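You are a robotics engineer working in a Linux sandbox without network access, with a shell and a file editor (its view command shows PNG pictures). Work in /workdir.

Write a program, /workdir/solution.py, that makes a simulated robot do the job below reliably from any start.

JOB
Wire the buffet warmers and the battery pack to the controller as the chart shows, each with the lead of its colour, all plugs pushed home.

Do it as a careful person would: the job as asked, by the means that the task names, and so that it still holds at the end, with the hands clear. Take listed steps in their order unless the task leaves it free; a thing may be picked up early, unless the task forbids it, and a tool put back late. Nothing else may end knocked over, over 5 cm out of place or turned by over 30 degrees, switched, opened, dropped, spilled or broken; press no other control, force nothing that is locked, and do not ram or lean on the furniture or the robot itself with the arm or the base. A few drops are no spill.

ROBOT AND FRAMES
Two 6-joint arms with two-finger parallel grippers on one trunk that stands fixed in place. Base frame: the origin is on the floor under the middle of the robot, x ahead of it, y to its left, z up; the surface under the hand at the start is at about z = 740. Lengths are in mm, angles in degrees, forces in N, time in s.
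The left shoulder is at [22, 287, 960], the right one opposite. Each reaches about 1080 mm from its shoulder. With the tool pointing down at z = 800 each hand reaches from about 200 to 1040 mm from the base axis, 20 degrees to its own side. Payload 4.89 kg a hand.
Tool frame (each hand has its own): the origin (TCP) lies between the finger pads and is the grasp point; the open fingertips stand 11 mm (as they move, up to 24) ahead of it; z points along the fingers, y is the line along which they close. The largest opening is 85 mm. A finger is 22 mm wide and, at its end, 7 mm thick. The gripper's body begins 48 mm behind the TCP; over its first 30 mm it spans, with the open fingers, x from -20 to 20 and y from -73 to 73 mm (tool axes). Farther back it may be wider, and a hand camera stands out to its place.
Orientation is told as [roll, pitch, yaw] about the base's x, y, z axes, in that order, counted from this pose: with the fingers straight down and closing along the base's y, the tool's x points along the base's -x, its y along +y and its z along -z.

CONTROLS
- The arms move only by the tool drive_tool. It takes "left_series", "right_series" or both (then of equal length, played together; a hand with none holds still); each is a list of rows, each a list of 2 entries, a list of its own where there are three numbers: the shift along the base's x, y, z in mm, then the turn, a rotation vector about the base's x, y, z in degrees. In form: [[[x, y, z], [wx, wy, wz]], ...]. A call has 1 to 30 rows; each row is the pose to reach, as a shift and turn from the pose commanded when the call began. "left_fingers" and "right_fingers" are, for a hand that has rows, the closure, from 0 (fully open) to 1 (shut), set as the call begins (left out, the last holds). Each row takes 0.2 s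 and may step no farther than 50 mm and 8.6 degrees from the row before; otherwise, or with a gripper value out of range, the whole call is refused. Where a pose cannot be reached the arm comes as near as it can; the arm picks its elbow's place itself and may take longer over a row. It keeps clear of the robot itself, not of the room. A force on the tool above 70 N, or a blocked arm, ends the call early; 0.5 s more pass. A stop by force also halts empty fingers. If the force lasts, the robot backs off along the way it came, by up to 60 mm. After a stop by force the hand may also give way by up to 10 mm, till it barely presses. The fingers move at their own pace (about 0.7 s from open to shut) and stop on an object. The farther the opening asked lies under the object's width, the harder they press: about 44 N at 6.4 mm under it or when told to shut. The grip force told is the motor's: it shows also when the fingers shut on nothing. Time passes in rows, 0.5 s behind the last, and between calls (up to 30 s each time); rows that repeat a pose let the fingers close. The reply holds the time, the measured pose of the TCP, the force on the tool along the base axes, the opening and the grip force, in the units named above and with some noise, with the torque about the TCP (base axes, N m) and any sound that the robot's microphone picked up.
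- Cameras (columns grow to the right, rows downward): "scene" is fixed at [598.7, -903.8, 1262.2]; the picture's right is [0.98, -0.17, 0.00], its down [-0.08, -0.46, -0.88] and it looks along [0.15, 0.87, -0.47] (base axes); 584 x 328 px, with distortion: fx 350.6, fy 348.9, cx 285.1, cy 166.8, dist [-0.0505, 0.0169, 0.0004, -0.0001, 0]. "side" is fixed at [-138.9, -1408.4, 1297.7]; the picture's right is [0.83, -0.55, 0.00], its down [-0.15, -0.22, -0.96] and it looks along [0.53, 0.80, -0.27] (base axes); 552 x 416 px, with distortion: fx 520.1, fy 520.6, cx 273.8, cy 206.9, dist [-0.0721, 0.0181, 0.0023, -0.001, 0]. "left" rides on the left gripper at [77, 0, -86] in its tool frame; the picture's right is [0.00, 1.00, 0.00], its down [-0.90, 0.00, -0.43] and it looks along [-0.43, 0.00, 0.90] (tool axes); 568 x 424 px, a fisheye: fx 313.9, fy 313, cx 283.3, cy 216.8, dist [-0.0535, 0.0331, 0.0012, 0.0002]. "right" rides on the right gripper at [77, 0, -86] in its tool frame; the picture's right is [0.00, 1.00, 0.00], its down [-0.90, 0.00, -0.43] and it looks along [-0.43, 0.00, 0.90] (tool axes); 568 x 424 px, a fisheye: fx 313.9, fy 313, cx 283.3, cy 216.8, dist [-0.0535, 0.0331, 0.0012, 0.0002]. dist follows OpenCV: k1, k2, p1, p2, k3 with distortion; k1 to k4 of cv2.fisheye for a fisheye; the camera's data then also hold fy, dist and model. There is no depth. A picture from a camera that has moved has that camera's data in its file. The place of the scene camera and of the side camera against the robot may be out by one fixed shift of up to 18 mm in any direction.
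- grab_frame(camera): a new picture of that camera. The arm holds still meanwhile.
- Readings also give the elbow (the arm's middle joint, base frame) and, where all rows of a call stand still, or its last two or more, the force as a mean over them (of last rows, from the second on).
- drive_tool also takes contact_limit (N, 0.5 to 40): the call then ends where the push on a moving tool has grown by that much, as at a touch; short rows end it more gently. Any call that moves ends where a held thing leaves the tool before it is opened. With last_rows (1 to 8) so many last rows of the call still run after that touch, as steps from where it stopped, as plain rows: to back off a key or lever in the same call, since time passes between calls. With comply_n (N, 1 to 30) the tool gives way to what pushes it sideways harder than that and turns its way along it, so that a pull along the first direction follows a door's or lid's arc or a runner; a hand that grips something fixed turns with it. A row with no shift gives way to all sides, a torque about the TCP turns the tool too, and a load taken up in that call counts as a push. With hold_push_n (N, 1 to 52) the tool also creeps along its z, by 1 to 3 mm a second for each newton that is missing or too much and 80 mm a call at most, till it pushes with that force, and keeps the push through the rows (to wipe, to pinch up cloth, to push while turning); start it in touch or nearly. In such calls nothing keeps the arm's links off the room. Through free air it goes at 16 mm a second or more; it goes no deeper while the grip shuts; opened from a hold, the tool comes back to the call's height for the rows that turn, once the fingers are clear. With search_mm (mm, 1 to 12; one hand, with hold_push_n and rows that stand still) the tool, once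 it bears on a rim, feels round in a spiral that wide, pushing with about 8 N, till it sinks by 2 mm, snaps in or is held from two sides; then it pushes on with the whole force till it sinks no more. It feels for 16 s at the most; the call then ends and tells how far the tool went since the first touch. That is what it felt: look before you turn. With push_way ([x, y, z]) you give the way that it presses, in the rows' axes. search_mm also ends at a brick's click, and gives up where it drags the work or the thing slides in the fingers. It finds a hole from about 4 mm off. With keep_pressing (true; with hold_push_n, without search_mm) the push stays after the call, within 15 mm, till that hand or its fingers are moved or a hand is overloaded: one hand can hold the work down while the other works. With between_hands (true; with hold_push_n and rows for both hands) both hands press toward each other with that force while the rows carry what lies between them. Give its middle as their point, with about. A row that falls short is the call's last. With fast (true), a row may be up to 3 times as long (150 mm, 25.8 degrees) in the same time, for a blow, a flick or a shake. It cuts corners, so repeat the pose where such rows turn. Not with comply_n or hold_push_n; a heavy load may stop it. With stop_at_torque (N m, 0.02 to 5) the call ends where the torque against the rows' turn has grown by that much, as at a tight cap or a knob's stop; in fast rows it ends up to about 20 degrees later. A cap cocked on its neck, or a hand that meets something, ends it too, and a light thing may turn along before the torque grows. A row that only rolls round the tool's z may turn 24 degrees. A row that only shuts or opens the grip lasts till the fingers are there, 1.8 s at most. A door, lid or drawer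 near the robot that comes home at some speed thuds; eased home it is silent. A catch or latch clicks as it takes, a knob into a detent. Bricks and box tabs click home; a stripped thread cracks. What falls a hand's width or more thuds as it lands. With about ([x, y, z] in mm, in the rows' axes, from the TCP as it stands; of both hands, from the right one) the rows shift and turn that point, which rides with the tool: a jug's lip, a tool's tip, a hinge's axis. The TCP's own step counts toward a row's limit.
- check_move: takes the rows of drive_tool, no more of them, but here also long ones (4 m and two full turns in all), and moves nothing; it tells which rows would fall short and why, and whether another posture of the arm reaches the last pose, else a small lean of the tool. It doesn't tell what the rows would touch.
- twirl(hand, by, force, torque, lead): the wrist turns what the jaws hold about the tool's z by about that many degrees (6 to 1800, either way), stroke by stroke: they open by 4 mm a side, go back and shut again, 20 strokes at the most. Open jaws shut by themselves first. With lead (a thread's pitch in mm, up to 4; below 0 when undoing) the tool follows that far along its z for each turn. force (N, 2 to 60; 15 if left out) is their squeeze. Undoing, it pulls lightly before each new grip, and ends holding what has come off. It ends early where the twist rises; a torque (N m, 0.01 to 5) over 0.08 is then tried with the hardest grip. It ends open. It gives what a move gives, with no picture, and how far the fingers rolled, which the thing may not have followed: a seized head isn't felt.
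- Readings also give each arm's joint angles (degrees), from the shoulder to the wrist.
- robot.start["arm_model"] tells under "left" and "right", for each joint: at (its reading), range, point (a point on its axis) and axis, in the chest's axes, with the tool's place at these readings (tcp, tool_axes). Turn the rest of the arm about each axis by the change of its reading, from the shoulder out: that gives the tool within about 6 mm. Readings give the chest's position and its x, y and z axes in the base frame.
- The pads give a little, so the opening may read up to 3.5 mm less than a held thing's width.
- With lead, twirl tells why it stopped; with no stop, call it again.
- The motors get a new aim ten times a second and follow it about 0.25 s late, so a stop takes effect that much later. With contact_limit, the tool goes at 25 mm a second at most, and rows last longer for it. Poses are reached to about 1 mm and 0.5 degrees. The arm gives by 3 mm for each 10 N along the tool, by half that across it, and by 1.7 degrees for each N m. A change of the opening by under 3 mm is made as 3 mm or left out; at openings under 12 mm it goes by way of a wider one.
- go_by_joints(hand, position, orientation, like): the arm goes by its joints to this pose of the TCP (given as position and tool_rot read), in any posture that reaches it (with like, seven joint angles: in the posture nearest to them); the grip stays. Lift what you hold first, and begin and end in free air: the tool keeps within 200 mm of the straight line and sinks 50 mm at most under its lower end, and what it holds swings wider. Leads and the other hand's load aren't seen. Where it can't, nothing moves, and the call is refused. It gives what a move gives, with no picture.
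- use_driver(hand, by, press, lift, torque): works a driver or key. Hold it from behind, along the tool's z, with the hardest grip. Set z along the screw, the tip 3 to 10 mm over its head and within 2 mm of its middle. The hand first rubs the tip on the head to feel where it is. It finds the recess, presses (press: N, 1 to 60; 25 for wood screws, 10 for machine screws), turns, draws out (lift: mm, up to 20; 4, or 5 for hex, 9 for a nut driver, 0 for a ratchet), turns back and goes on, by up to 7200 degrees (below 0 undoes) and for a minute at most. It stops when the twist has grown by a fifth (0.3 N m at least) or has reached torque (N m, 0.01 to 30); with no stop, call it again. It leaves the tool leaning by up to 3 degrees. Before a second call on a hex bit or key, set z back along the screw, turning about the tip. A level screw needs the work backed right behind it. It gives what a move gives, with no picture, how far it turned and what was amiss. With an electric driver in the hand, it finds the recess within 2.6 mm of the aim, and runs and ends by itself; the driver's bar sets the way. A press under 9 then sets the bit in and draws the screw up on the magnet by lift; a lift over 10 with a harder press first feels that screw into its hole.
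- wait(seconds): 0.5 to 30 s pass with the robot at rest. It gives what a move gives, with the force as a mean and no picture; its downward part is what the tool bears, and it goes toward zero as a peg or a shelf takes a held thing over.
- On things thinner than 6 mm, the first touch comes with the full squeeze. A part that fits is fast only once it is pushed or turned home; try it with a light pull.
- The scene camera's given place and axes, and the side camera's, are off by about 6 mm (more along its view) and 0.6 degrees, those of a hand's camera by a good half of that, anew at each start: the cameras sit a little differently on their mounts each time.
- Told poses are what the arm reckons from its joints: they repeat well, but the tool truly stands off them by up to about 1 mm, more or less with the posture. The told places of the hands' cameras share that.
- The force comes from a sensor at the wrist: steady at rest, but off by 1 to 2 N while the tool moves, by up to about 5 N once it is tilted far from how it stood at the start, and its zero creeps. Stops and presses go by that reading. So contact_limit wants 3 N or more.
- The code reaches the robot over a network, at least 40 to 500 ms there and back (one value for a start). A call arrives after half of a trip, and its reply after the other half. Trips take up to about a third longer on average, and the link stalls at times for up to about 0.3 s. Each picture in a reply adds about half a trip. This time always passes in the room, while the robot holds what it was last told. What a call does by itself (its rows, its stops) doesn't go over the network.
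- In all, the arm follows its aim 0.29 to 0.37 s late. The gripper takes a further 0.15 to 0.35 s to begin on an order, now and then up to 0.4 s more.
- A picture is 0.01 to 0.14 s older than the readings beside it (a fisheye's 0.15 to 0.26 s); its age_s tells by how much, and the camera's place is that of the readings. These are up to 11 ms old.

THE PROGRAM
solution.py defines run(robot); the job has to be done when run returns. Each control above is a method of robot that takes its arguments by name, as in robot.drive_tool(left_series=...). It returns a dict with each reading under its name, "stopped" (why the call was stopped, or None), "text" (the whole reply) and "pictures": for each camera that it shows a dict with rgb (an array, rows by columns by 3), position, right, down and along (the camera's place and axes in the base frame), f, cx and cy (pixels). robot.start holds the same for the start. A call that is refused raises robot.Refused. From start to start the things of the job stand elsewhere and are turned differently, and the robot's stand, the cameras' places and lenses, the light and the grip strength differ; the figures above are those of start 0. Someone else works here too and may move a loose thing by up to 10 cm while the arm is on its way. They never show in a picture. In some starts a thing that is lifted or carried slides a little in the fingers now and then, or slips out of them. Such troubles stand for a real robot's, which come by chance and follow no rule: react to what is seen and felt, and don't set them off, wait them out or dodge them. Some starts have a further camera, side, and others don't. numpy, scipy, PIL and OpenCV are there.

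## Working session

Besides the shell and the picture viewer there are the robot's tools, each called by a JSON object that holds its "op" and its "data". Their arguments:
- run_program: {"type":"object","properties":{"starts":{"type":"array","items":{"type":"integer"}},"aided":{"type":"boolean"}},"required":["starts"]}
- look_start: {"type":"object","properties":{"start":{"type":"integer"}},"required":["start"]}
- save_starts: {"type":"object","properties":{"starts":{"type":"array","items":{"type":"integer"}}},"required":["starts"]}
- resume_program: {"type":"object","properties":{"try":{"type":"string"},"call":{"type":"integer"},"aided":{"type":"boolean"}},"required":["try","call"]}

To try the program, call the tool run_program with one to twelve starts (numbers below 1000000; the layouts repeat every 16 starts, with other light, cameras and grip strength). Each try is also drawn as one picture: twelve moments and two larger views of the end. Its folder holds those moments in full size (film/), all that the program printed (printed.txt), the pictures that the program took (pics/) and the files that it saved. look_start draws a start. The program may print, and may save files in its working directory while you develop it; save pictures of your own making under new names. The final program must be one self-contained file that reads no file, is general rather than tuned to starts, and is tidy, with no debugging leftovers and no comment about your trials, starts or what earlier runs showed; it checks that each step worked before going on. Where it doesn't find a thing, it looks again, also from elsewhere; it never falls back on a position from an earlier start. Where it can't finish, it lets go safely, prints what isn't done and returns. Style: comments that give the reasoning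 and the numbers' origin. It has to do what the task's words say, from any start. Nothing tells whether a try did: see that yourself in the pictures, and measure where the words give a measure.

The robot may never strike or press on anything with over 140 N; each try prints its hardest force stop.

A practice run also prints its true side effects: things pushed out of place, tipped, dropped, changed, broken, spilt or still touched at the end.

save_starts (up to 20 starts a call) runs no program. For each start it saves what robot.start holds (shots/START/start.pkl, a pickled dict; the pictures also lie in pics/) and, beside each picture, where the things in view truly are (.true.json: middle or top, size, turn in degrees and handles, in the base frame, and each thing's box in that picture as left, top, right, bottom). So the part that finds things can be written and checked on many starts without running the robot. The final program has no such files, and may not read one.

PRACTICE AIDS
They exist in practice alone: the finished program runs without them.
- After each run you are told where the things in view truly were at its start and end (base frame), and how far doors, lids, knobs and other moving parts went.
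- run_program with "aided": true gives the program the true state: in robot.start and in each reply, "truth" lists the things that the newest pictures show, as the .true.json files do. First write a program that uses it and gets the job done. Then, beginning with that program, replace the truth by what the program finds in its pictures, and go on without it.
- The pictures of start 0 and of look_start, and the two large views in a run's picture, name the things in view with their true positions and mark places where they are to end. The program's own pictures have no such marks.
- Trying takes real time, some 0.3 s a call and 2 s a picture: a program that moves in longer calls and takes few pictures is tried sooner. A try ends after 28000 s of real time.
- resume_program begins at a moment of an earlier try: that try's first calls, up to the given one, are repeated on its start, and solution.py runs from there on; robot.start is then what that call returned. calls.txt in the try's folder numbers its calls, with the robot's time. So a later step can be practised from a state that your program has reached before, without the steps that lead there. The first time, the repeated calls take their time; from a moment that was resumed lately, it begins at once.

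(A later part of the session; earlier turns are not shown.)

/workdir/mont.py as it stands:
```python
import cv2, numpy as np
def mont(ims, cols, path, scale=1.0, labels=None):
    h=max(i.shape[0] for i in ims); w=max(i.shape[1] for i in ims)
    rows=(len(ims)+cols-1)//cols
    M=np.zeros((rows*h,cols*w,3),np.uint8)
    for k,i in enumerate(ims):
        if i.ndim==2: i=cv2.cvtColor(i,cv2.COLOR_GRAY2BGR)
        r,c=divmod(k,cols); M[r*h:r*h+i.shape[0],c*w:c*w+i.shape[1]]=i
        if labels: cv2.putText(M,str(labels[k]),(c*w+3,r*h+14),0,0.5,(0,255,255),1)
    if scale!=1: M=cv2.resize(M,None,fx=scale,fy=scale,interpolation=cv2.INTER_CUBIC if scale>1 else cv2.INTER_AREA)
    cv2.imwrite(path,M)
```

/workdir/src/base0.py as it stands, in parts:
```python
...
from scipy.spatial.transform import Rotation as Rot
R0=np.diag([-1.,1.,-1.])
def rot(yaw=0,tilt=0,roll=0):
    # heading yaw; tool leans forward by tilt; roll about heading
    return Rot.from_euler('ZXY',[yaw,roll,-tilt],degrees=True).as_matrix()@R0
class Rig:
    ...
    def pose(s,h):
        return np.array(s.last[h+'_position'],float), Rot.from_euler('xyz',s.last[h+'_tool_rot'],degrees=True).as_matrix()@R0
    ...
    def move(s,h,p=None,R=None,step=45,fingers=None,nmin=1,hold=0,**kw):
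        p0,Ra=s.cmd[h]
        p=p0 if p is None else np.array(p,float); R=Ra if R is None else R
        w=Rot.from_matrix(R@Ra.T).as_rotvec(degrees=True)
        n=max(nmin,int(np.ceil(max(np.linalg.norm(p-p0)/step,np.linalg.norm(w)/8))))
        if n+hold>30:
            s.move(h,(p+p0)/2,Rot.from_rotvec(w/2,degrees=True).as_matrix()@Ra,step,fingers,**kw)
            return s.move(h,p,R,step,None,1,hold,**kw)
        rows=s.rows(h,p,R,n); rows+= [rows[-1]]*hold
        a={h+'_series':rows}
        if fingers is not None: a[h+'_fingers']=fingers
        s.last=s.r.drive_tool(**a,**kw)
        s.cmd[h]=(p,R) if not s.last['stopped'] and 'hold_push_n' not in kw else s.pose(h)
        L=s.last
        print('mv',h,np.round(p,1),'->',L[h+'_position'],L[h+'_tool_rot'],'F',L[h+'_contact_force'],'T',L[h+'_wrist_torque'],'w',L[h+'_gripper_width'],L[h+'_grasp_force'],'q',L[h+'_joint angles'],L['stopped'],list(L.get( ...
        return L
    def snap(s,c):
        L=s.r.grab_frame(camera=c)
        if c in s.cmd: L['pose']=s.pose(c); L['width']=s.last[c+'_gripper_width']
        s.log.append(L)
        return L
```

View /workdir/v/a.png

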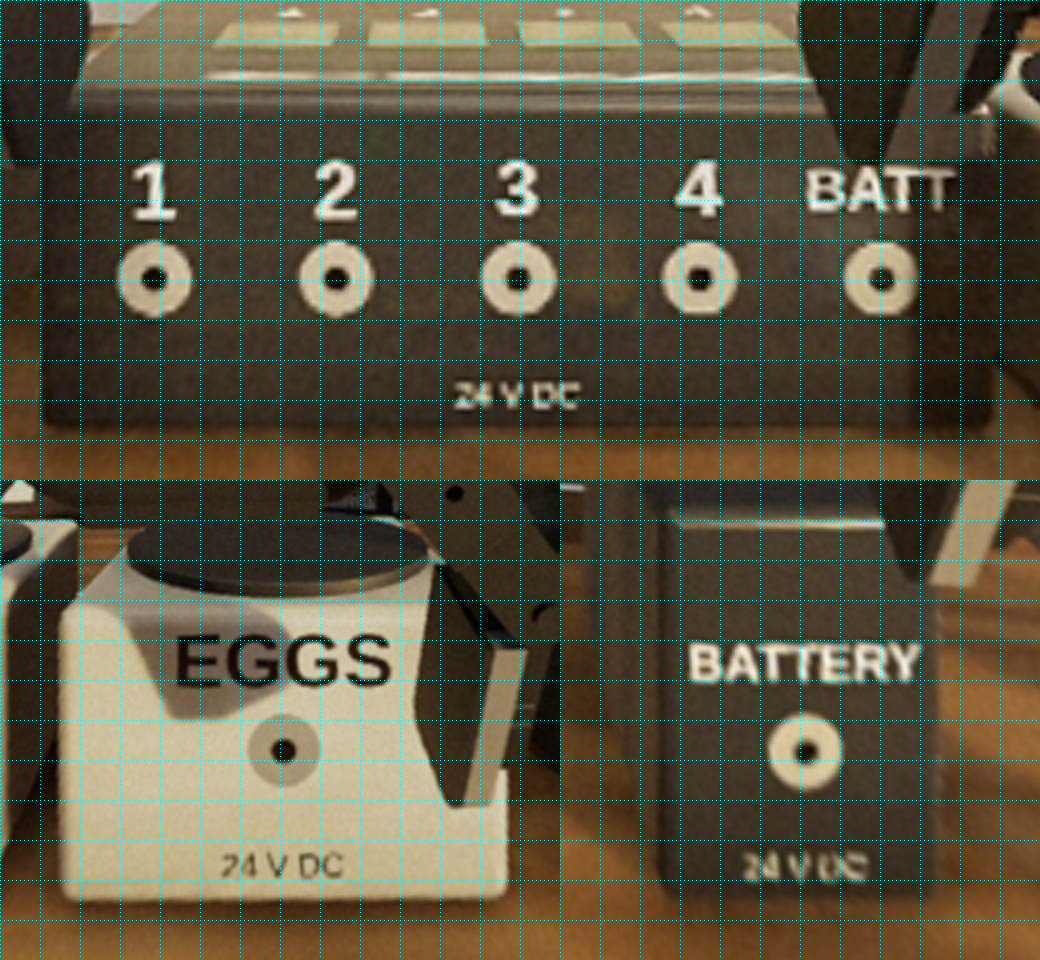

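```bash
cd /workdir; python3 - <<'E'
s=open('src/base0.py').read()
s=s.replace("R0=np.diag","LOGF=open('log.txt','w')\ndef log(*a): print(*a,file=LOGF,flush=True)\nR0=np.diag").replace("        print('mv'","        log('mv'").replace("'q',L[h+'_joint angles'],","").replace("list(L.get('pictures',{})),","")
s+='''
def hd(y): return np.array([np.cos(np.radians(y)),np.sin(np.radians(y)),0])
UP=np.array([0,0,1.])
'''
open('src/base0.py','w').write(s)
E
cat src/base0.py - > solution.py <<'E'
def run(robot):
    g=Rig(robot); h='left'
    # plug body centre
    c=np.array([707,175,747.])+4*hd(-73); R=rot(-73,20)
    tcp=c-R[:,2]*18
    g.move(h,tcp+UP*40,R,fingers=1-32/85,hold=2); g.snap(h)
    g.move(h,tcp+UP*6,R)
    g.move(h,tcp-UP*8,R,step=1,contact_limit=4)
    p,_=g.pose(h); g.move(h,p+UP*2.5,R,hold=2); g.snap(h)
    g.move(h,fingers=1,nmin=6); g.snap(h)
    p,Rg=g.pose(h); tip=Rg.T@(c+26*hd(-73)-p); log('tip',tip)
    g.move(h,p+UP*60,R,step=20,hold=2); g.snap(h); g.snap('scene')
    R=rot(0,20); S=np.array([900,70,781.])
    g.move(h,S-hd(0)*50-R@tip+UP*20,R,step=25,hold=2); g.snap(h)
    g.move(h,S-hd(0)*10-R@tip-UP*15,R,step=25,hold=2); g.snap(h)
    g.move(h,S-hd(0)*5-R@tip,R,step=25,hold=2); g.snap(h); g.snap('scene')
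    g.move('right',[800,-130,860],rot(65,35),hold=2); g.snap('right')
    for k in range(10):
        L=g.move(h,S+hd(0)*(-3+2*k)-R@tip,R,hold=2)
        if abs(L[h+'_contact_force'][0])>45: break
    g.snap(h); g.snap('right')
    g.move(h,nmin=10,hold_push_n=35,push_way=[1,0,0],search_mm=4)
    g.snap(h); g.snap('right')
    g.move(h,fingers=1-28/85,nmin=6); g.snap(h); g.snap('right')
    g.move(h,g.cmd[h][0]-R[:,2]*60,hold=2); g.snap(h); g.snap('right')
    g.move(h,[750,200,950],rot(0,0),hold=2); g.snap(h); g.snap('scene')
    pickle.dump(g.log,open('log.pkl','wb'))
E
cat > show.py <<'E'
import sys,glob,cv2
from mont import mont
run=sys.argv[1]; fs=[f for f in sorted(glob.glob(f'runs/{run}/pics/*.png'),key=lambda f:int(f.split('/')[-1].split('_')[0])) if '/000_' not in f]
idx=eval(sys.argv[2]); sc=float(sys.argv[3]) if len(sys.argv)>3 else 0.75; cols=int(sys.argv[4]) if len(sys.argv)>4 else 4
idx=[i for i in idx if i<len(fs)]; print(len(fs))
ims=[cv2.rotate(cv2.imread(fs[i]),cv2.ROTATE_180) if 'left' in fs[i] or 'right' in fs[i] else cv2.imread(fs[i]) for i in idx]
mont(ims,cols,'v/a.png',sc,idx)
E
```

```text
(no output)
```

{"op": "run_program", "data": {"starts": [0], "aided": true}}

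```text
start 0: the program ran to its end; ended at 46 s after 44 calls; force stops 0; side effects: none; picture: runs/005_start0/film.png
truly, at the start (base frame, mm): red lead middle [657.0, -436.0, 743.0]; red plug middle [672.0, -291.0, 747.0], turned 22.0 degrees; red plug middle [712.0, -301.0, 747.0], turned 62.0 degrees; blue lead middle [687.0, 319.0, 743.0]; blue plug middle [707.0, 175.0, 747.0], turned 93.0 degrees; blue plug middle [747.0, 187.0, 747.0], turned 97.0 degrees; yellow lead middle [814.0, 118.0, 743.0]; yellow plug middle [805.0, -49.0, 747.0], turned 82.0 degrees; yellow plug middle [847.0, -46.0, 747.0], turned 122.0 degrees; green lead middle [735.0, -79.0, 743.0]; green plug middle [700.0, 31.0, 747.0], turned 132.0 degrees; green plug middle [741.0, 41.0, 747.0], turned 104.0 degrees; white lead middle [770.0, -287.0, 743.0]; white plug middle [772.0, -118.0, 747.0], turned -128.0 degrees; white plug middle [809.0, -138.0, 747.0], turned 40.0 degrees; battery pack middle [897.0, -487.0, 791.0], turned -79.0 degrees
truly, at the end (base frame, mm): red lead middle [657.0, -436.0, 743.0]; red plug middle [672.0, -291.0, 747.0], turned 22.0 degrees; red plug middle [712.0, -301.0, 747.0], turned 62.0 degrees; blue lead middle [700.0, 91.0, 752.0]; blue plug middle [884.0, 70.0, 782.0], turned 0.0 degrees; blue plug middle [768.0, 185.0, 747.0], turned -179.0 degrees; yellow lead middle [815.0, 118.0, 743.0]; yellow plug middle [805.0, -49.0, 747.0], turned 82.0 degrees; yellow plug middle [847.0, -46.0, 747.0], turned 116.0 degrees; green lead middle [735.0, -79.0, 743.0]; green plug middle [700.0, 31.0, 747.0], turned -177.0 degrees; green plug middle [741.0, 41.0, 747.0], turned 104.0 degrees; white lead middle [770.0, -287.0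, 743.0]; white plug middle [772.0, -118.0, 747.0], turned -128.0 degrees; white plug middle [809.0, -138.0, 747.0], turned 40.0 degrees; syrup warmer middle [919.0, -216.0, 781.0], turned -89.0 degrees
```

```bash
cd /workdir; cat runs/005_start0/log.txt; python3 show.py 005_start0 "range(20)"
```

```text
mv left [706.4 177.1 803.9] -> [706.3, 177.5, 803.9] [0.1, -20.2, -73.1] F [0.3, -0.7, 0.5] T [0.12, 0.02, 0.02] w 32.4 0.0 None t 3.1 []
mv left [706.4 177.1 769.9] -> [706.9, 177.1, 770.2] [0.1, -20.2, -73.1] F [0.5, -0.6, 0.6] T [0.09, 0.03, 0.0] w 32.4 0.0 None t 4.2 []
mv left [706.4 177.1 755.9] -> [706.8, 177.4, 765.5] [0.0, -20.2, -73.1] F [0.1, -0.7, 1.5] T [0.1, -0.02, 0.04] w 32.4 0.2 stopped in row 7 (left hand): the force on the tool changed by as much as was asked; the commanded pose now lies on the row's line, as far along as the tool got t 6.2 ["stopped in row 7 (left hand): the force on the tool changed by as much as was asked; the commanded pose now lies on the row's line, as far along as the tool got"]
mv left [706.8 177.4 768. ] -> [707.0, 177.5, 767.8] [0.1, -20.2, -73.1] F [0.0, -0.7, 0.2] T [0.1, -0.02, 0.04] w 32.4 0.0 None t 7.5 []
mv left [706.8 177.4 768. ] -> [707.0, 177.4, 767.8] [0.3, -19.7, -73.2] F [0.3, -0.6, 0.3] T [0.07, 0.03, 0.03] w 14.0 44.1 None t 10.2 []
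tip [-23.39545436  -0.7484879   30.46638092]
mv left [707.  177.4 827.8] -> [706.6, 177.5, 827.9] [0.3, -19.7, -73.2] F [-0.1, -0.8, -0.1] T [0.09, -0.04, 0.01] w 14.0 44.1 None t 12.0 []
mv left [817.6  70.7 821.6] -> [817.1, 71.0, 821.5] [0.0, -19.9, 0.1] F [-0.6, 0.0, -0.6] T [-0.03, -0.1, 0.02] w 14.0 43.8 None t 15.5 []
mv left [857.6  70.7 786.6] -> [856.9, 70.1, 786.2] [0.0, -19.9, 0.1] F [-0.5, -0.3, -0.5] T [0.04, -0.09, 0.02] w 14.0 44.1 None t 17.4 []
mv left [862.6  70.7 801.6] -> [862.3, 70.3, 801.3] [0.0, -19.9, 0.1] F [-0.7, 0.0, -1.0] T [-0.01, -0.14, 0.0] w 14.0 43.6 None t 18.9 []
mv right [ 800. -130.  860.] -> [799.8, -130.1, 859.8] [0.0, -34.9, 64.9] F [0.7, 0.2, 0.1] T [-0.05, 0.12, 0.05] w 85.2 0.0 None t 22.3 []
mv left [864.6  70.7 801.6] -> [864.5, 71.0, 801.1] [0.0, -19.9, 0.1] F [-0.5, -0.3, -0.7] T [0.03, -0.08, 0.02] w 14.0 43.5 None t 23.8 []
mv left [866.6  70.7 801.6] -> [866.6, 70.5, 801.3] [0.0, -19.9, 0.1] F [-0.7, -0.3, -0.6] T [0.01, -0.13, 0.02] w 14.0 44.2 None t 25.1 []
mv left [868.6  70.7 801.6] -> [868.7, 70.0, 801.4] [0.0, -19.9, 0.1] F [-0.9, 0.0, -0.5] T [-0.02, -0.15, 0.0] w 14.0 43.6 None t 26.5 []
mv left [870.6  70.7 801.6] -> [870.5, 70.5, 801.4] [0.0, -19.9, 0.1] F [-0.6, -0.2, -0.8] T [0.01, -0.09, 0.03] w 14.0 43.7 None t 27.9 []
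mv left [872.6  70.7 801.6] -> [872.7, 70.0, 801.2] [0.0, -19.9, 0.1] F [-1.1, -0.1, -0.3] T [0.0, -0.16, 0.03] w 14.0 44.0 None t 29.3 []
mv left [874.6  70.7 801.6] -> [874.0, 69.9, 802.2] [-0.1, -19.9, 0.0] F [-2.3, -2.6, 1.1] T [0.0, -0.16, -0.02] w 14.0 44.0 None t 30.6 []
mv left [876.6  70.7 801.6] -> [875.6, 69.7, 802.4] [-0.1, -19.8, 0.0] F [-3.5, -2.2, 1.3] T [0.0, -0.1, -0.02] w 14.0 44.0 None t 32.0 []
mv left [878.6  70.7 801.6] -> [876.5, 69.9, 802.2] [-0.1, -19.7, 0.0] F [-5.4, -1.9, 1.6] T [0.0, -0.1, -0.01] w 14.0 43.5 None t 33.3 []
mv left [880.6  70.7 801.6] -> [878.1, 69.8, 802.4] [0.0, -19.6, 0.0] F [-8.1, -0.8, 2.1] T [-0.01, 0.0, -0.01] w 14.0 43.9 None t 34.7 []
mv left [882.6  70.7 801.6] -> [879.8, 69.8, 802.5] [0.0, -19.6, 0.0] F [-8.8, -0.2, 1.8] T [-0.01, 0.01, 0.02] w 14.0 43.7 None t 36.0 []
mv left [882.6  70.7 801.6] -> [882.9, 70.2, 803.0] [0.2, -18.1, -0.3] F [-1.7, -1.2, -0.1] T [-0.02, -0.14, 0.0] w 14.0 43.6 stopped in row 10 (left hand): it sank and bears again, or is held from two sides; the commanded pose is now the measured one t 39.2 ['the left tool went since the first touch: [2.8, 0.4, 0.6]', 'heard: snap', 'stopped in row 10 (left hand): it sank and bears again, or is held from two sides; the commanded pose is now the measured one']
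mv left [882.9  70.2 803. ] -> [882.9, 70.0, 802.1] [0.2, -18.1, -0.3] F [-0.8, -0.1, -0.3] T [0.0, -0.14, 0.02] w 27.6 0.1 None t 41.8 []
mv left [862.4  70.2 859.4] -> [862.7, 70.0, 859.2] [0.2, -18.2, -0.3] F [-0.2, -0.1, -0.8] T [-0.01, -0.08, 0.01] w 27.6 0.1 None t 43.7 []
mv left [750. 200. 950.] -> [750.5, 199.9, 949.0] [-0.1, 0.0, 0.1] F [0.4, -0.4, -0.2] T [0.05, 0.07, 0.03] w 27.6 0.2 None t 46.1 []
20
```

View /workdir/v/a.png

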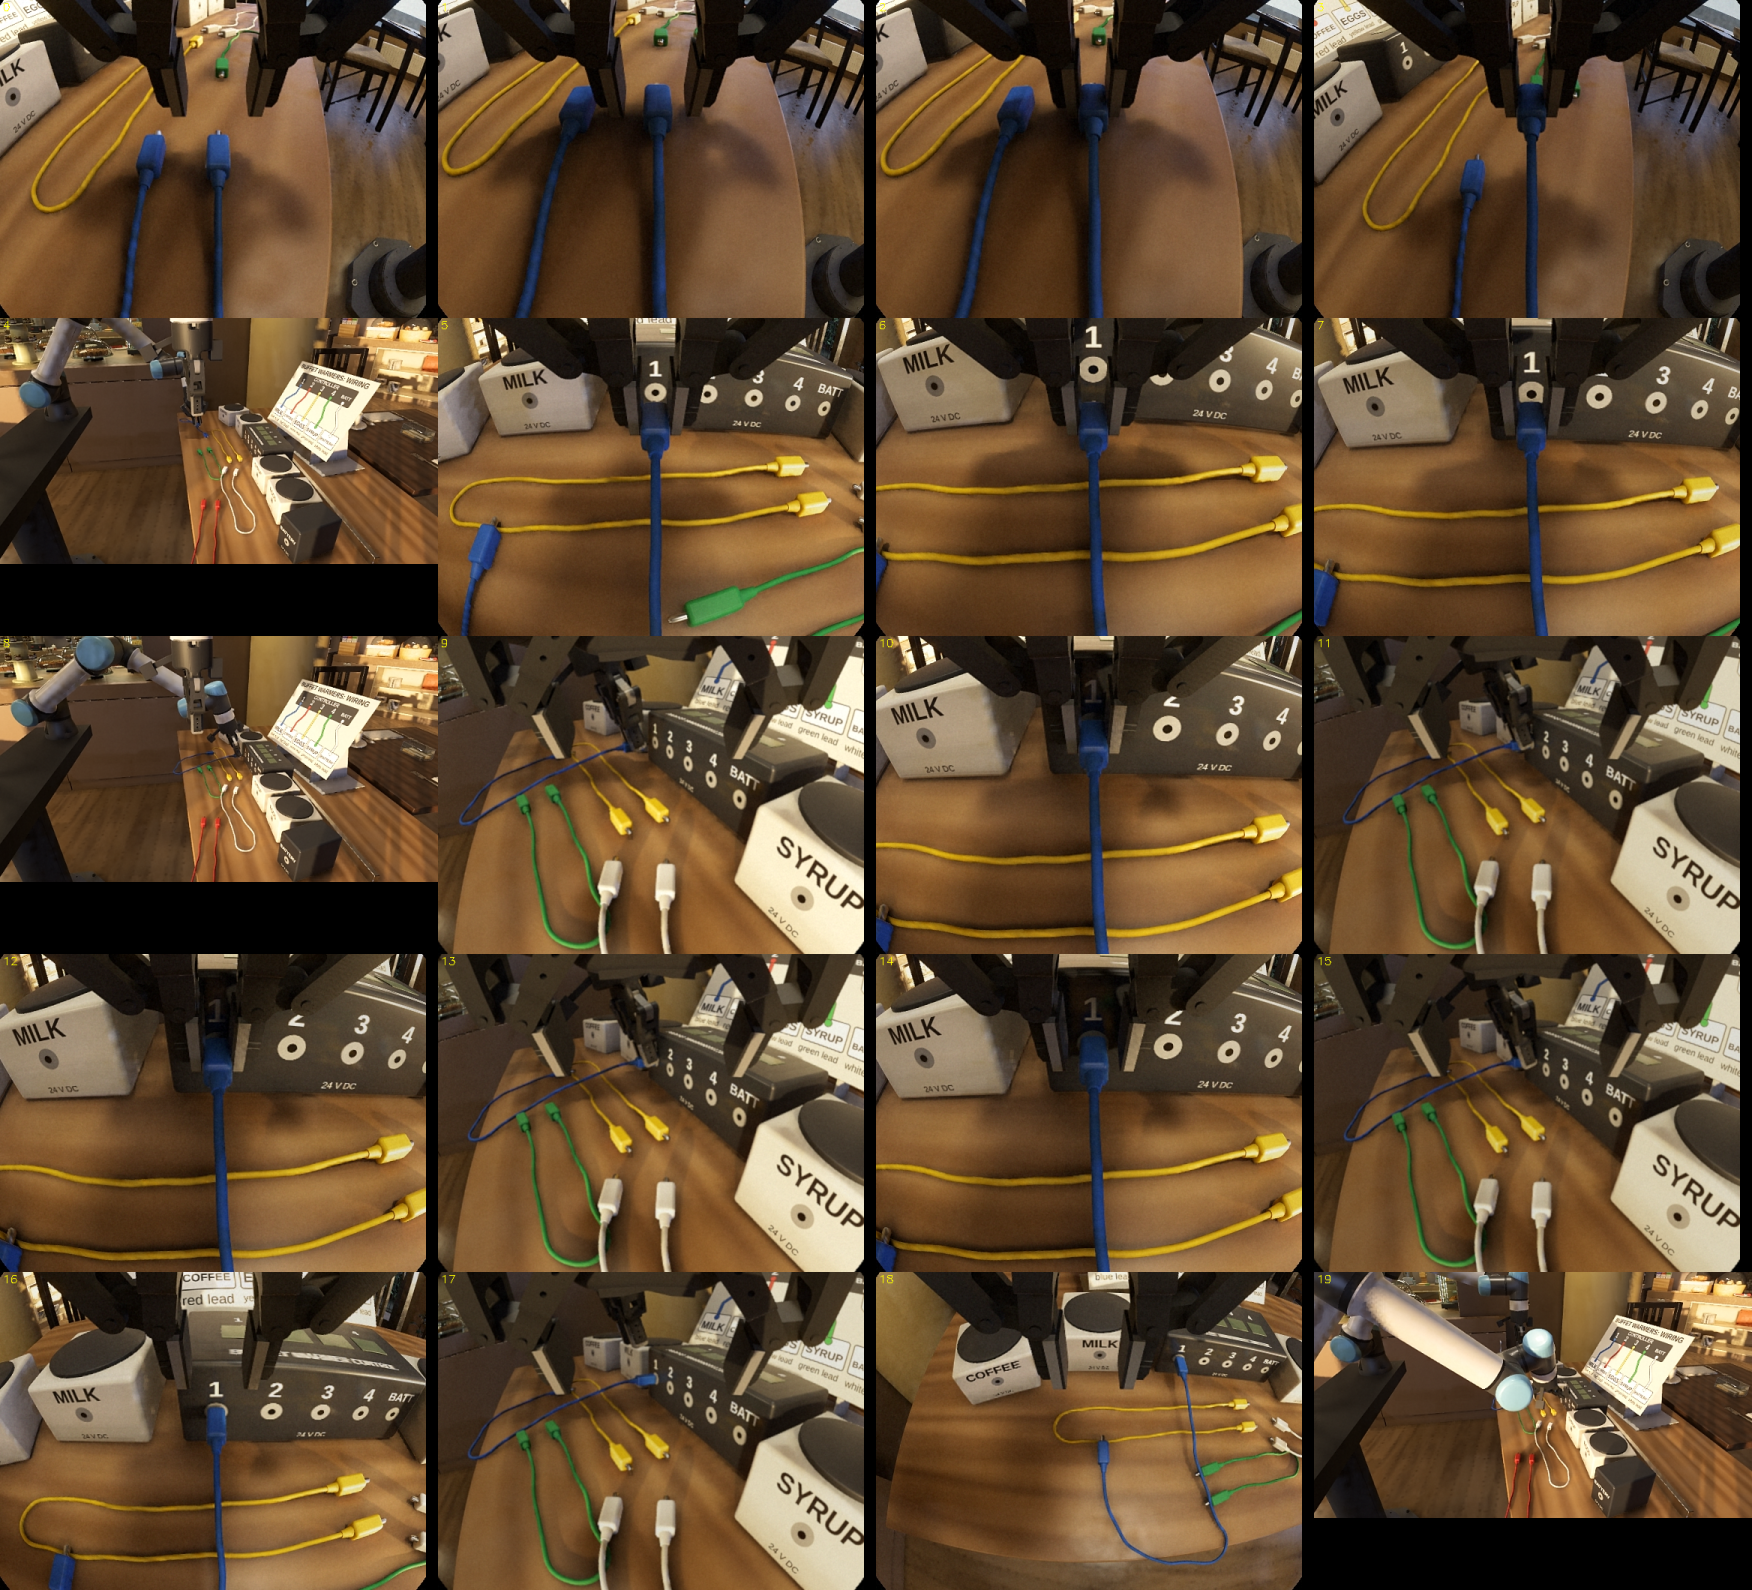

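```bash
cd /workdir; sed -i "s/L\['stopped'\],'t'/'t'/" src/base0.py; cat src/base0.py - > solution.py <<'E'
def run(robot):
    g=Rig(robot); h='right'
    c=np.array([758,-71,747.]); y=63.4; R=rot(y,20)
    tcp=c-R[:,2]*18-2*hd(y)
    g.move(h,tcp+UP*40,R,fingers=1-32/85,hold=2)
    g.move(h,tcp+UP*3,R)
    g.move(h,fingers=1,nmin=6)
    p,Rg=g.pose(h); tip=Rg.T@(c+26*hd(y)-p); log('tip',tip)
    def tr(L): log([(t['name'],t['centre'],t.get('yaw')) for t in L['truth'] if t['name'][:3] in ('whi','egg','red')])
    for z in (60,140,240):
        g.move(h,p+UP*z,R,step=20,hold=2); tr(g.snap('side'))
    R=rot(-2,20); S=np.array([782,-358.9,782.]); d=hd(-2)
    g.move(h,S-d*50-R@tip+UP*200,R,step=25,hold=2); tr(g.snap('side'))
    g.move(h,S-d*5-R@tip,R,step=25,hold=2); g.snap(h); tr(g.snap('side'))
    for k in range(8):
        L=g.move(h,S+d*(3+3*k)-R@tip,R,hold=2)
    tr(g.snap(h))
    g.move(h,nmin=10,hold_push_n=25,push_way=d.tolist())
    tr(g.snap(h))
    g.move(h,nmin=10,hold_push_n=25,push_way=d.tolist())
    tr(g.snap(h))
    g.move(h,fingers=1-28/85,nmin=6)
    g.move(h,g.cmd[h][0]-R[:,2]*60,hold=2); tr(g.snap(h))
    g.move(h,[750,-300,950],rot(0,0),hold=2); g.snap(h); tr(g.snap('side'))
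    pickle.dump(g.log,open('log.pkl','wb'))
E
```

```text
(no output)
```

{"op": "run_program", "data": {"starts": [13], "aided": true}}

```text
start 13: the program ran to its end; ended at 61 s after 33 calls; force stops 0; side effects: none; picture: runs/006_start13/film.png
truly, at the start (base frame, mm): red lead middle [575.0, -396.0, 734.0]; red plug middle [645.0, -270.0, 748.0], turned -127.0 degrees; red plug middle [678.0, -296.0, 747.0], turned -52.0 degrees; blue lead middle [682.0, 360.0, 744.0]; blue plug middle [666.0, 216.0, 747.0], turned -105.0 degrees; blue plug middle [696.0, 217.0, 751.0], turned 24.0 degrees; yellow lead middle [713.0, 217.0, 743.0]; yellow plug middle [765.0, 59.0, 747.0], turned 84.0 degrees; yellow plug middle [803.0, 76.0, 747.0], turned 126.0 degrees; green lead middle [591.0, -102.0, 742.0]; green plug middle [619.0, 12.0, 747.0], turned -112.0 degrees; green plug middle [657.0, -5.0, 747.0], turned -22.0 degrees; white lead middle [666.0, -211.0, 743.0]; white plug middle [720.0, -52.0, 747.0], turned 84.0 degrees; white plug middle [758.0, -71.0, 747.0], turned 72.0 degrees; coffee warmer middle [877.0, 329.0, 781.0], turned -94.0 degrees
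truly, at the end (base frame, mm): red lead middle [581.0, -372.0, 736.0]; red plug middle [675.0, -247.0, 750.0], turned -67.0 degrees; red plug middle [680.0, -297.0, 747.0], turned 153.0 degrees; blue lead middle [682.0, 360.0, 744.0]; blue plug middle [666.0, 216.0, 747.0], turned -105.0 degrees; blue plug middle [696.0, 217.0, 751.0], turned 24.0 degrees; yellow lead middle [713.0, 217.0, 743.0]; yellow plug middle [765.0, 59.0, 747.0], turned 84.0 degrees; yellow plug middle [803.0, 76.0, 747.0], turned 126.0 degrees; green lead middle [591.0, -102.0, 742.0]; green plug middle [619.0, 12.0, 747.0], turned -112.0 degrees; green plug middle [657.0, -5.0, 747.0], turned -22.0 degrees; white lead middle [667.0, -262.0, 763.0]; white plug middle [695.0, -27.0, 747.0], turned -157.0 degrees; white plug middle [810.0, -360.0, 782.0], turned 18.0 degrees; egg warmer middle [886.0, -362.0, 781.0], turned -92.0 degrees
```

```bash
cd /workdir; cat runs/006_start13/log.txt; python3 show.py 006_start13 "range(20)"
```

```text
mv right [754.3 -78.3 803.9] -> [754.8, -77.9, 803.9] [0.0, -20.0, 63.4] F [0.7, 0.8, 0.9] T [-0.16, 0.1, -0.05] w 32.6 0.1 t 3.2 []
mv right [754.3 -78.3 766.9] -> [754.4, -78.4, 767.3] [0.0, -20.0, 63.4] F [0.9, 0.3, 1.1] T [-0.09, 0.15, -0.01] w 32.6 0.1 t 4.6 []
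mv right [754.3 -78.3 766.9] -> [754.4, -78.5, 767.3] [-0.1, -20.0, 63.4] F [0.8, 0.3, 0.8] T [-0.08, 0.11, -0.02] w 14.1 30.9 t 7.5 []
tip [-25.30544655   0.19301691  30.81294814]
mv right [754.4 -78.5 827.3] -> [754.2, -78.8, 827.2] [0.0, -20.0, 63.4] F [0.9, 0.4, 0.0] T [-0.07, 0.13, -0.04] w 14.1 30.7 t 9.9 []
[('red lead', [575.0, -396.0, 735.0], None), ('red plug', [645.0, -270.0, 748.0], -128.0), ('red plug', [678.0, -296.0, 747.0], -52.0), ('white lead', [665.0, -207.0, 756.0], None), ('white plug', [720.0, -52.0, 747.0], -117.0), ('white plug', [758.0, -71.0, 807.0], 94.0)]
mv right [754.4 -78.5 907.3] -> [754.4, -78.7, 907.3] [0.0, -20.0, 63.4] F [0.6, -0.3, -0.1] T [0.02, 0.09, -0.04] w 14.1 30.8 t 13.2 []
[('red lead', [575.0, -396.0, 735.0], None), ('red plug', [645.0, -270.0, 747.0], -76.0), ('red plug', [679.0, -296.0, 747.0], -44.0), ('white lead', [676.0, -201.0, 781.0], None), ('white plug', [722.0, -50.0, 747.0], -41.0), ('white plug', [758.0, -71.0, 887.0], 95.0)]
mv right [ 754.4  -78.5 1007.3] -> [754.7, -78.8, 1007.3] [0.0, -20.0, 63.4] F [0.8, 0.1, -0.2] T [-0.02, 0.11, -0.04] w 14.1 30.6 t 16.7 []
[('red lead', [581.0, -371.0, 736.0], None), ('red plug', [676.0, -246.0, 751.0], -76.0), ('red plug', [680.0, -297.0, 747.0], -60.0), ('white lead', [683.0, -179.0, 818.0], None), ('white plug', [711.0, -38.0, 747.0], -46.0), ('white plug', [758.0, -71.0, 987.0], 98.0)]
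mv right [ 697.7 -356.2 1002.3] -> [697.4, -356.2, 1002.4] [0.0, -19.8, -1.9] F [0.1, -0.3, 0.2] T [0.05, 0.02, 0.03] w 14.1 30.2 t 21.5 []
[('red lead', [581.0, -372.0, 737.0], None), ('red plug', [677.0, -248.0, 748.0], -135.0), ('red plug', [680.0, -297.0, 747.0], -165.0), ('white lead', [648.0, -252.0, 812.0], None), ('white plug', [711.0, -38.0, 747.0], -47.0), ('white plug', [706.0, -356.0, 982.0], 136.0), ('egg warmer', [842.0, -361.0, 781.0], -92.0)]
mv right [ 742.7 -357.7  802.3] -> [742.9, -357.3, 802.2] [0.0, -19.8, -1.8] F [0.9, -0.2, 0.0] T [0.03, 0.1, 0.03] w 14.1 30.6 t 25.6 []
[('red lead', [581.0, -372.0, 737.0], None), ('red plug', [677.0, -248.0, 748.0], -135.0), ('red plug', [680.0, -297.0, 747.0], 169.0), ('white lead', [649.0, -257.0, 757.0], None), ('white plug', [695.0, -27.0, 747.0], -114.0), ('white plug', [751.0, -358.0, 782.0], 132.0), ('egg warmer', [842.0, -361.0, 781.0], -92.0)]
mv right [ 750.7 -358.   802.3] -> [750.2, -358.1, 802.3] [0.0, -19.7, -1.9] F [-2.0, -0.4, -0.2] T [-0.08, 0.1, -0.04] w 14.1 30.4 t 29.0 []
mv right [ 753.7 -358.1  802.3] -> [752.2, -358.0, 802.6] [0.0, -19.5, -1.9] F [-5.7, -0.7, 0.9] T [0.03, 0.22, 0.01] w 14.1 31.2 t 31.0 []
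mv right [ 756.7 -358.2  802.3] -> [753.9, -358.2, 802.7] [0.0, -19.3, -1.9] F [-10.4, -0.1, 1.4] T [-0.04, 0.31, -0.03] w 14.1 30.9 t 32.8 []
mv right [ 759.7 -358.3  802.3] -> [756.0, -358.3, 802.6] [0.0, -19.2, -1.8] F [-12.0, 0.4, 1.8] T [-0.04, 0.38, 0.0] w 14.1 30.8 t 34.6 []
mv right [ 762.7 -358.4  802.3] -> [758.5, -358.3, 802.5] [0.0, -19.2, -1.9] F [-14.1, -0.2, 3.7] T [-0.03, 0.32, -0.03] w 14.1 30.5 t 36.5 ['heard: snap']
mv right [ 765.7 -358.5  802.3] -> [760.4, -358.3, 802.5] [0.0, -19.0, -2.0] F [-18.8, 0.0, 3.6] T [-0.02, 0.28, -0.1] w 14.1 30.7 t 38.3 []
mv right [ 768.7 -358.6  802.3] -> [763.5, -358.4, 802.2] [-0.1, -19.0, -2.0] F [-17.3, -0.5, 2.6] T [-0.04, 0.4, -0.07] w 14.1 30.9 t 40.1 []
mv right [ 771.7 -358.7  802.3] -> [768.2, -358.6, 801.8] [0.0, -19.1, -1.8] F [-11.7, -0.9, 1.5] T [0.05, 0.41, 0.04] w 14.1 30.6 t 42.0 []
[('red lead', [581.0, -372.0, 736.0], None), ('red plug', [676.0, -247.0, 749.0], -67.0), ('red plug', [680.0, -297.0, 747.0], 130.0), ('white lead', [655.0, -259.0, 758.0], None), ('white plug', [695.0, -27.0, 747.0], -132.0), ('white plug', [776.0, -359.0, 782.0], 10.0), ('egg warmer', [851.0, -361.0, 781.0], -92.0)]
mv right [ 771.7 -358.7  802.3] -> [786.3, -359.1, 801.8] [0.0, -19.0, -1.8] F [-10.4, 0.0, 0.5] T [-0.01, 0.41, 0.0] w 14.1 30.9 t 46.0 []
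[('red lead', [581.0, -372.0, 736.0], None), ('red plug', [676.0, -247.0, 749.0], -66.0), ('red plug', [680.0, -297.0, 747.0], 155.0), ('white lead', [661.0, -260.0, 761.0], None), ('white plug', [695.0, -27.0, 747.0], -147.0), ('white plug', [794.0, -359.0, 782.0], 3.0), ('egg warmer', [869.0, -362.0, 781.0], -92.0)]
mv right [ 786.3 -359.1  801.8] -> [802.9, -359.7, 801.7] [0.0, -19.0, -1.8] F [-11.9, 0.5, 0.3] T [0.03, 0.34, 0.03] w 14.1 30.5 t 49.9 []
[('red lead', [581.0, -372.0, 736.0], None), ('red plug', [675.0, -247.0, 750.0], -67.0), ('red plug', [680.0, -297.0, 747.0], 153.0), ('white lead', [667.0, -262.0, 763.0], None), ('white plug', [695.0, -27.0, 747.0], -157.0), ('white plug', [810.0, -360.0, 782.0], 12.0), ('egg warmer', [886.0, -362.0, 781.0], -92.0)]
mv right [ 802.9 -359.7  801.7] -> [802.9, -359.8, 801.8] [0.0, -19.0, -1.8] F [0.5, -0.1, 0.9] T [-0.01, 0.08, 0.01] w 28.1 0.1 t 54.0 []
mv right [ 782.4 -359.   858.1] -> [785.5, -359.3, 858.6] [0.2, -20.0, -1.8] F [0.8, 0.0, 0.3] T [-0.01, 0.11, -0.01] w 28.1 0.0 t 56.1 []
[('red lead', [581.0, -372.0, 736.0], None), ('red plug', [675.0, -247.0, 750.0], -67.0), ('red plug', [680.0, -297.0, 747.0], 153.0), ('white lead', [667.0, -262.0, 763.0], None), ('white plug', [695.0, -27.0, 747.0], -157.0), ('white plug', [810.0, -360.0, 782.0], 18.0), ('egg warmer', [886.0, -362.0, 781.0], -92.0)]
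mv right [ 750. -300.  950.] -> [753.3, -300.0, 951.1] [0.0, -1.1, -0.1] F [-0.2, -0.1, 0.5] T [0.01, -0.03, -0.01] w 28.1 0.0 t 59.1 []
[('red lead', [581.0, -372.0, 736.0], None), ('red plug', [675.0, -247.0, 750.0], -67.0), ('red plug', [680.0, -297.0, 747.0], 153.0), ('white lead', [667.0, -262.0, 763.0], None), ('white plug', [695.0, -27.0, 747.0], -157.0), ('white plug', [810.0, -360.0, 782.0], 18.0), ('egg warmer', [886.0, -362.0, 781.0], -92.0)]
12
```

View /workdir/v/a.png

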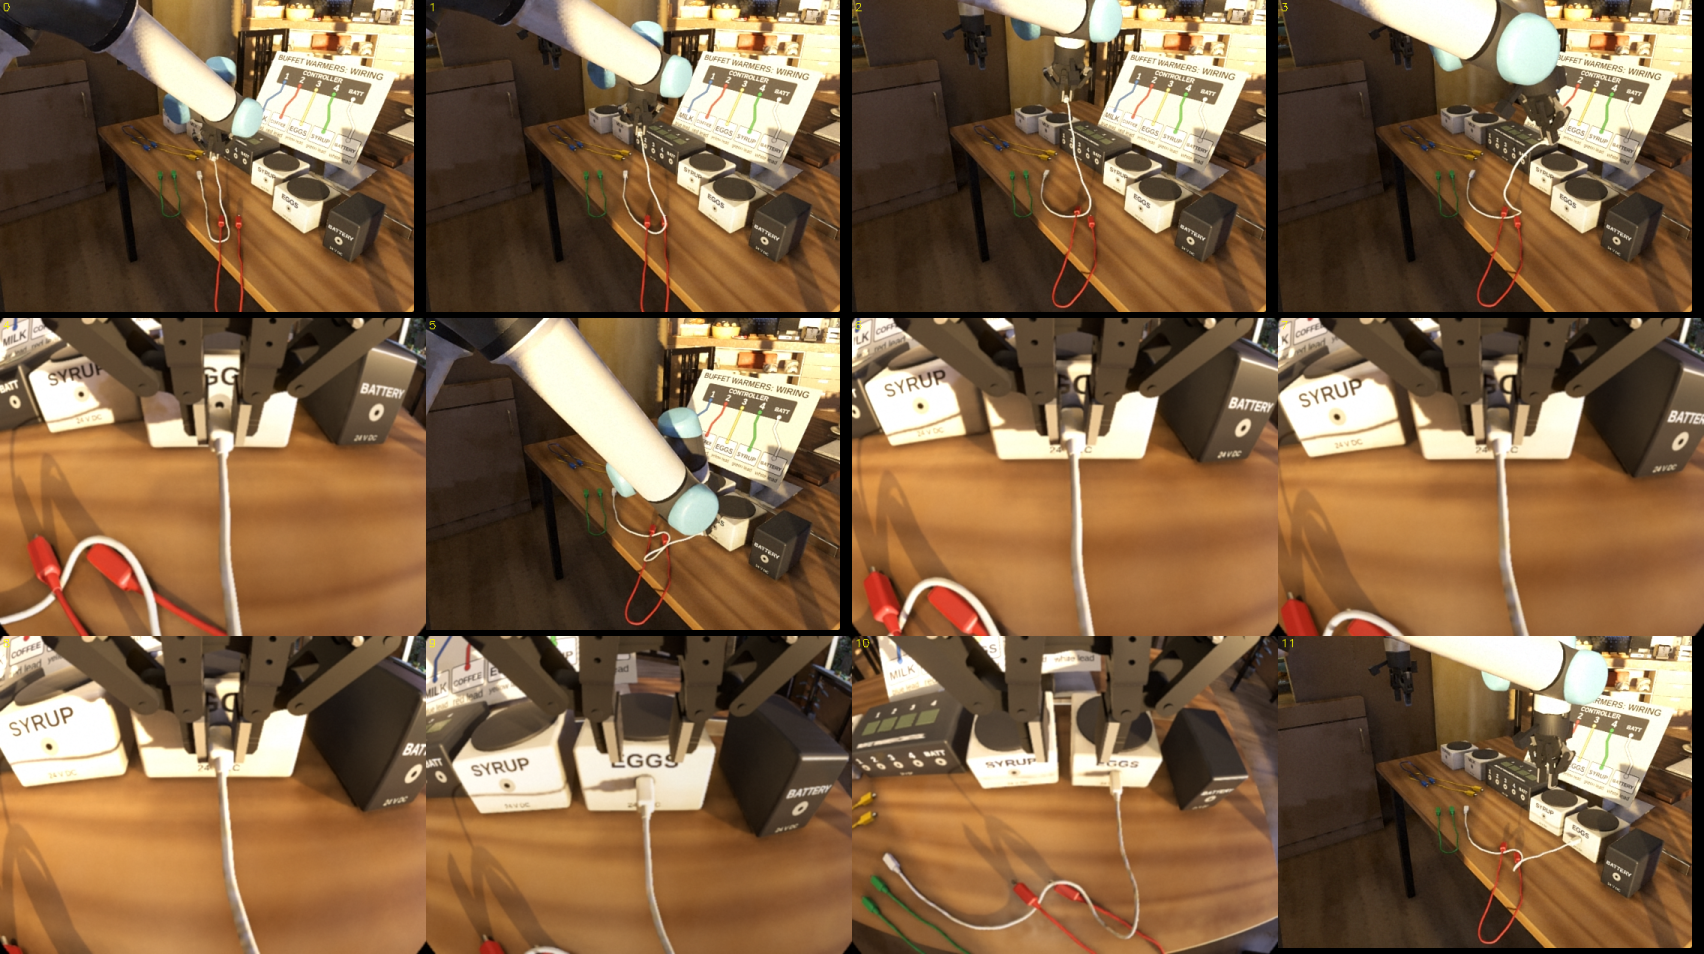

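```bash
cd /workdir; cat runs/006_start13/calls.txt | tr '\n' ';'; cat src/base0.py - > solution.py <<'E'
def run(robot):
    g=Rig(robot); h='right'
    d=hd(-2)
    def tr(L): log([(t['name'],t['centre'],t.get('yaw')) for t in L['truth'] if t['name'] in ('white plug','egg warmer')])
    g.move(h,nmin=25,hold_push_n=25,push_way=d.tolist())
    tr(g.snap(h))
    g.move(h,nmin=10,hold_push_n=45,push_way=d.tolist())
    tr(g.snap(h))
    p=g.cmd[h][0]
    for k in range(1,9):
        g.move(h,p-d*1.5*k,hold=2)
    tr(g.snap(h))
    g.move(h,p+d*10,step=2,contact_limit=30)
    tr(g.snap(h))
    g.move(h,fingers=1-28/85,nmin=6)
    g.move(h,g.cmd[h][0]-g.cmd[h][1][:,2]*60,hold=2); tr(g.snap(h))
E
```

```text
1 3.2 s drive_tool;2 4.6 s drive_tool;3 7.5 s drive_tool;4 9.9 s drive_tool;5 10.6 s grab_frame;6 13.2 s drive_tool;7 13.9 s grab_frame;8 16.7 s drive_tool;9 17.2 s grab_frame;10 21.5 s drive_tool;11 22.0 s grab_frame;12 25.6 s drive_tool;13 26.2 s grab_frame;14 26.9 s grab_frame;15 29.0 s drive_tool;16 31.0 s drive_tool;17 32.8 s drive_tool;18 34.6 s drive_tool;19 36.5 s drive_tool;20 38.3 s drive_tool;21 40.1 s drive_tool;22 42.0 s drive_tool;23 42.5 s grab_frame;24 46.0 s drive_tool;25 46.5 s grab_frame;26 49.9 s drive_tool;27 50.6 s grab_frame;28 54.0 s drive_tool;29 56.1 s drive_tool;30 56.6 s grab_frame;31 59.1 s drive_tool;32 59.6 s grab_frame;33 60.4 s grab_frame;
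```

{"op": "resume_program", "data": {"try": "006_start13", "call": 26, "aided": true}}

```text
start 13: the program ran to its end; ended at 86 s after 18 calls; force stops 0; side effects: none; picture: runs/007_start13/film.png
truly, at the start (base frame, mm): red lead middle [575.0, -396.0, 734.0]; red plug middle [645.0, -270.0, 748.0], turned -127.0 degrees; red plug middle [678.0, -296.0, 747.0], turned -52.0 degrees; blue lead middle [682.0, 360.0, 744.0]; blue plug middle [666.0, 216.0, 747.0], turned -105.0 degrees; blue plug middle [696.0, 217.0, 751.0], turned 24.0 degrees; yellow lead middle [713.0, 217.0, 743.0]; yellow plug middle [765.0, 59.0, 747.0], turned 84.0 degrees; yellow plug middle [803.0, 76.0, 747.0], turned 126.0 degrees; green lead middle [591.0, -102.0, 742.0]; green plug middle [619.0, 12.0, 747.0], turned -112.0 degrees; green plug middle [657.0, -5.0, 747.0], turned -22.0 degrees; white lead middle [666.0, -211.0, 743.0]; white plug middle [720.0, -52.0, 747.0], turned 84.0 degrees; white plug middle [758.0, -71.0, 747.0], turned 72.0 degrees; coffee warmer middle [877.0, 329.0, 781.0], turned -94.0 degrees
truly, at the end (base frame, mm): red lead middle [581.0, -373.0, 735.0]; red plug middle [674.0, -248.0, 751.0], turned -62.0 degrees; red plug middle [680.0, -297.0, 747.0], turned -169.0 degrees; blue lead middle [682.0, 360.0, 744.0]; blue plug middle [666.0, 216.0, 747.0], turned -105.0 degrees; blue plug middle [696.0, 217.0, 751.0], turned 24.0 degrees; yellow lead middle [713.0, 217.0, 743.0]; yellow plug middle [765.0, 59.0, 747.0], turned 84.0 degrees; yellow plug middle [803.0, 76.0, 747.0], turned 126.0 degrees; green lead middle [591.0, -102.0, 742.0]; green plug middle [619.0, 12.0, 747.0], turned -112.0 degrees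; green plug middle [657.0, -5.0, 747.0], turned -22.0 degrees; white lead middle [677.0, -267.0, 758.0]; white plug middle [695.0, -27.0, 747.0], turned 178.0 degrees; white plug middle [835.0, -363.0, 782.0], turned 2.0 degrees; egg warmer middle [911.0, -363.0, 781.0], turned -90.0 degrees
```

```bash
cd /workdir; cat runs/007*/log.txt
```

```text
mv right [ 803.  -359.9  801.6] -> [828.6, -362.4, 801.8] [-0.1, -18.5, -1.9] F [-27.2, -3.7, 2.3] T [-0.1, 0.54, 0.12] w 14.1 30.5 t 56.2 []
[('white plug', [695.0, -27.0, 747.0], 178.0), ('white plug', [835.0, -363.0, 782.0], 88.0), ('egg warmer', [911.0, -363.0, 781.0], -90.0)]
mv right [ 828.6 -362.4  801.8] -> [832.5, -362.4, 801.6] [-0.2, -17.9, -1.8] F [-44.0, -5.5, 5.3] T [0.13, 0.69, 0.34] w 14.1 30.8 t 60.2 []
[('white plug', [695.0, -27.0, 747.0], 178.0), ('white plug', [835.0, -362.0, 782.0], 105.0), ('egg warmer', [911.0, -363.0, 781.0], -90.0)]
mv right [ 831.  -362.3  801.6] -> [832.5, -362.5, 801.6] [-0.1, -18.0, -1.7] F [-39.0, -5.2, 4.9] T [-0.06, 0.76, 0.19] w 14.1 30.5 t 62.8 []
mv right [ 829.5 -362.3  801.6] -> [832.4, -362.5, 801.6] [-0.1, -18.0, -1.7] F [-34.3, -3.8, 4.4] T [-0.15, 0.76, 0.16] w 14.1 31.2 t 64.7 []
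mv right [ 828.  -362.2  801.6] -> [832.3, -362.4, 801.5] [-0.1, -18.2, -1.8] F [-27.2, -4.1, 2.8] T [-0.04, 0.73, 0.18] w 14.1 30.8 t 66.5 []
mv right [ 826.5 -362.2  801.6] -> [832.3, -362.4, 801.5] [-0.1, -18.4, -1.9] F [-24.4, -5.8, 2.8] T [0.05, 0.72, 0.19] w 14.1 30.9 t 68.5 []
mv right [ 825.  -362.1  801.6] -> [832.2, -362.4, 801.4] [-0.2, -18.6, -2.0] F [-19.9, -4.4, 2.1] T [-0.08, 0.6, 0.11] w 14.1 30.5 t 70.3 []
mv right [ 823.5 -362.1  801.6] -> [832.1, -362.4, 801.3] [-0.1, -18.9, -2.0] F [-14.9, -4.2, 1.9] T [-0.03, 0.51, 0.11] w 14.1 31.0 t 72.1 []
mv right [ 822.  -362.   801.6] -> [832.0, -362.3, 801.0] [-0.1, -19.1, -2.1] F [-10.9, -3.3, 0.9] T [-0.03, 0.41, 0.08] w 14.1 30.6 t 74.0 []
mv right [ 820.5 -362.   801.6] -> [831.9, -362.2, 800.9] [-0.2, -19.3, -2.2] F [-5.7, -5.4, -1.6] T [-0.07, 0.36, 0.02] w 14.1 31.1 t 76.0 []
[('white plug', [695.0, -27.0, 747.0], 178.0), ('white plug', [835.0, -362.0, 782.0], 1.0), ('egg warmer', [911.0, -363.0, 781.0], -90.0)]
mv right [ 842.5 -362.7  801.6] -> [832.1, -362.3, 801.1] [-0.3, -19.0, -1.8] F [-1.7, -1.5, 0.2] T [-0.06, 0.25, 0.05] w 14.1 30.8 t 79.2 ["stopped in row 7 (right hand): the force on the tool changed by as much as was asked; the commanded pose now lies on the row's line, as far along as the tool got"]
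[('white plug', [695.0, -27.0, 747.0], 178.0), ('white plug', [835.0, -362.0, 782.0], -9.0), ('egg warmer', [911.0, -363.0, 781.0], -90.0)]
mv right [ 832.1 -362.3  801.1] -> [831.8, -361.5, 801.7] [0.1, -19.8, -1.9] F [-4.8, -1.3, -0.1] T [-0.09, 0.14, 0.02] w 27.8 0.0 t 83.0 []
mv right [ 812.6 -361.4  857.8] -> [813.7, -359.9, 859.1] [0.2, -20.1, -2.0] F [1.0, 0.2, 0.2] T [-0.05, 0.13, -0.01] w 28.1 0.1 t 84.9 []
[('white plug', [695.0, -27.0, 747.0], 178.0), ('white plug', [835.0, -363.0, 782.0], 2.0), ('egg warmer', [911.0, -363.0, 781.0], -90.0)]
```

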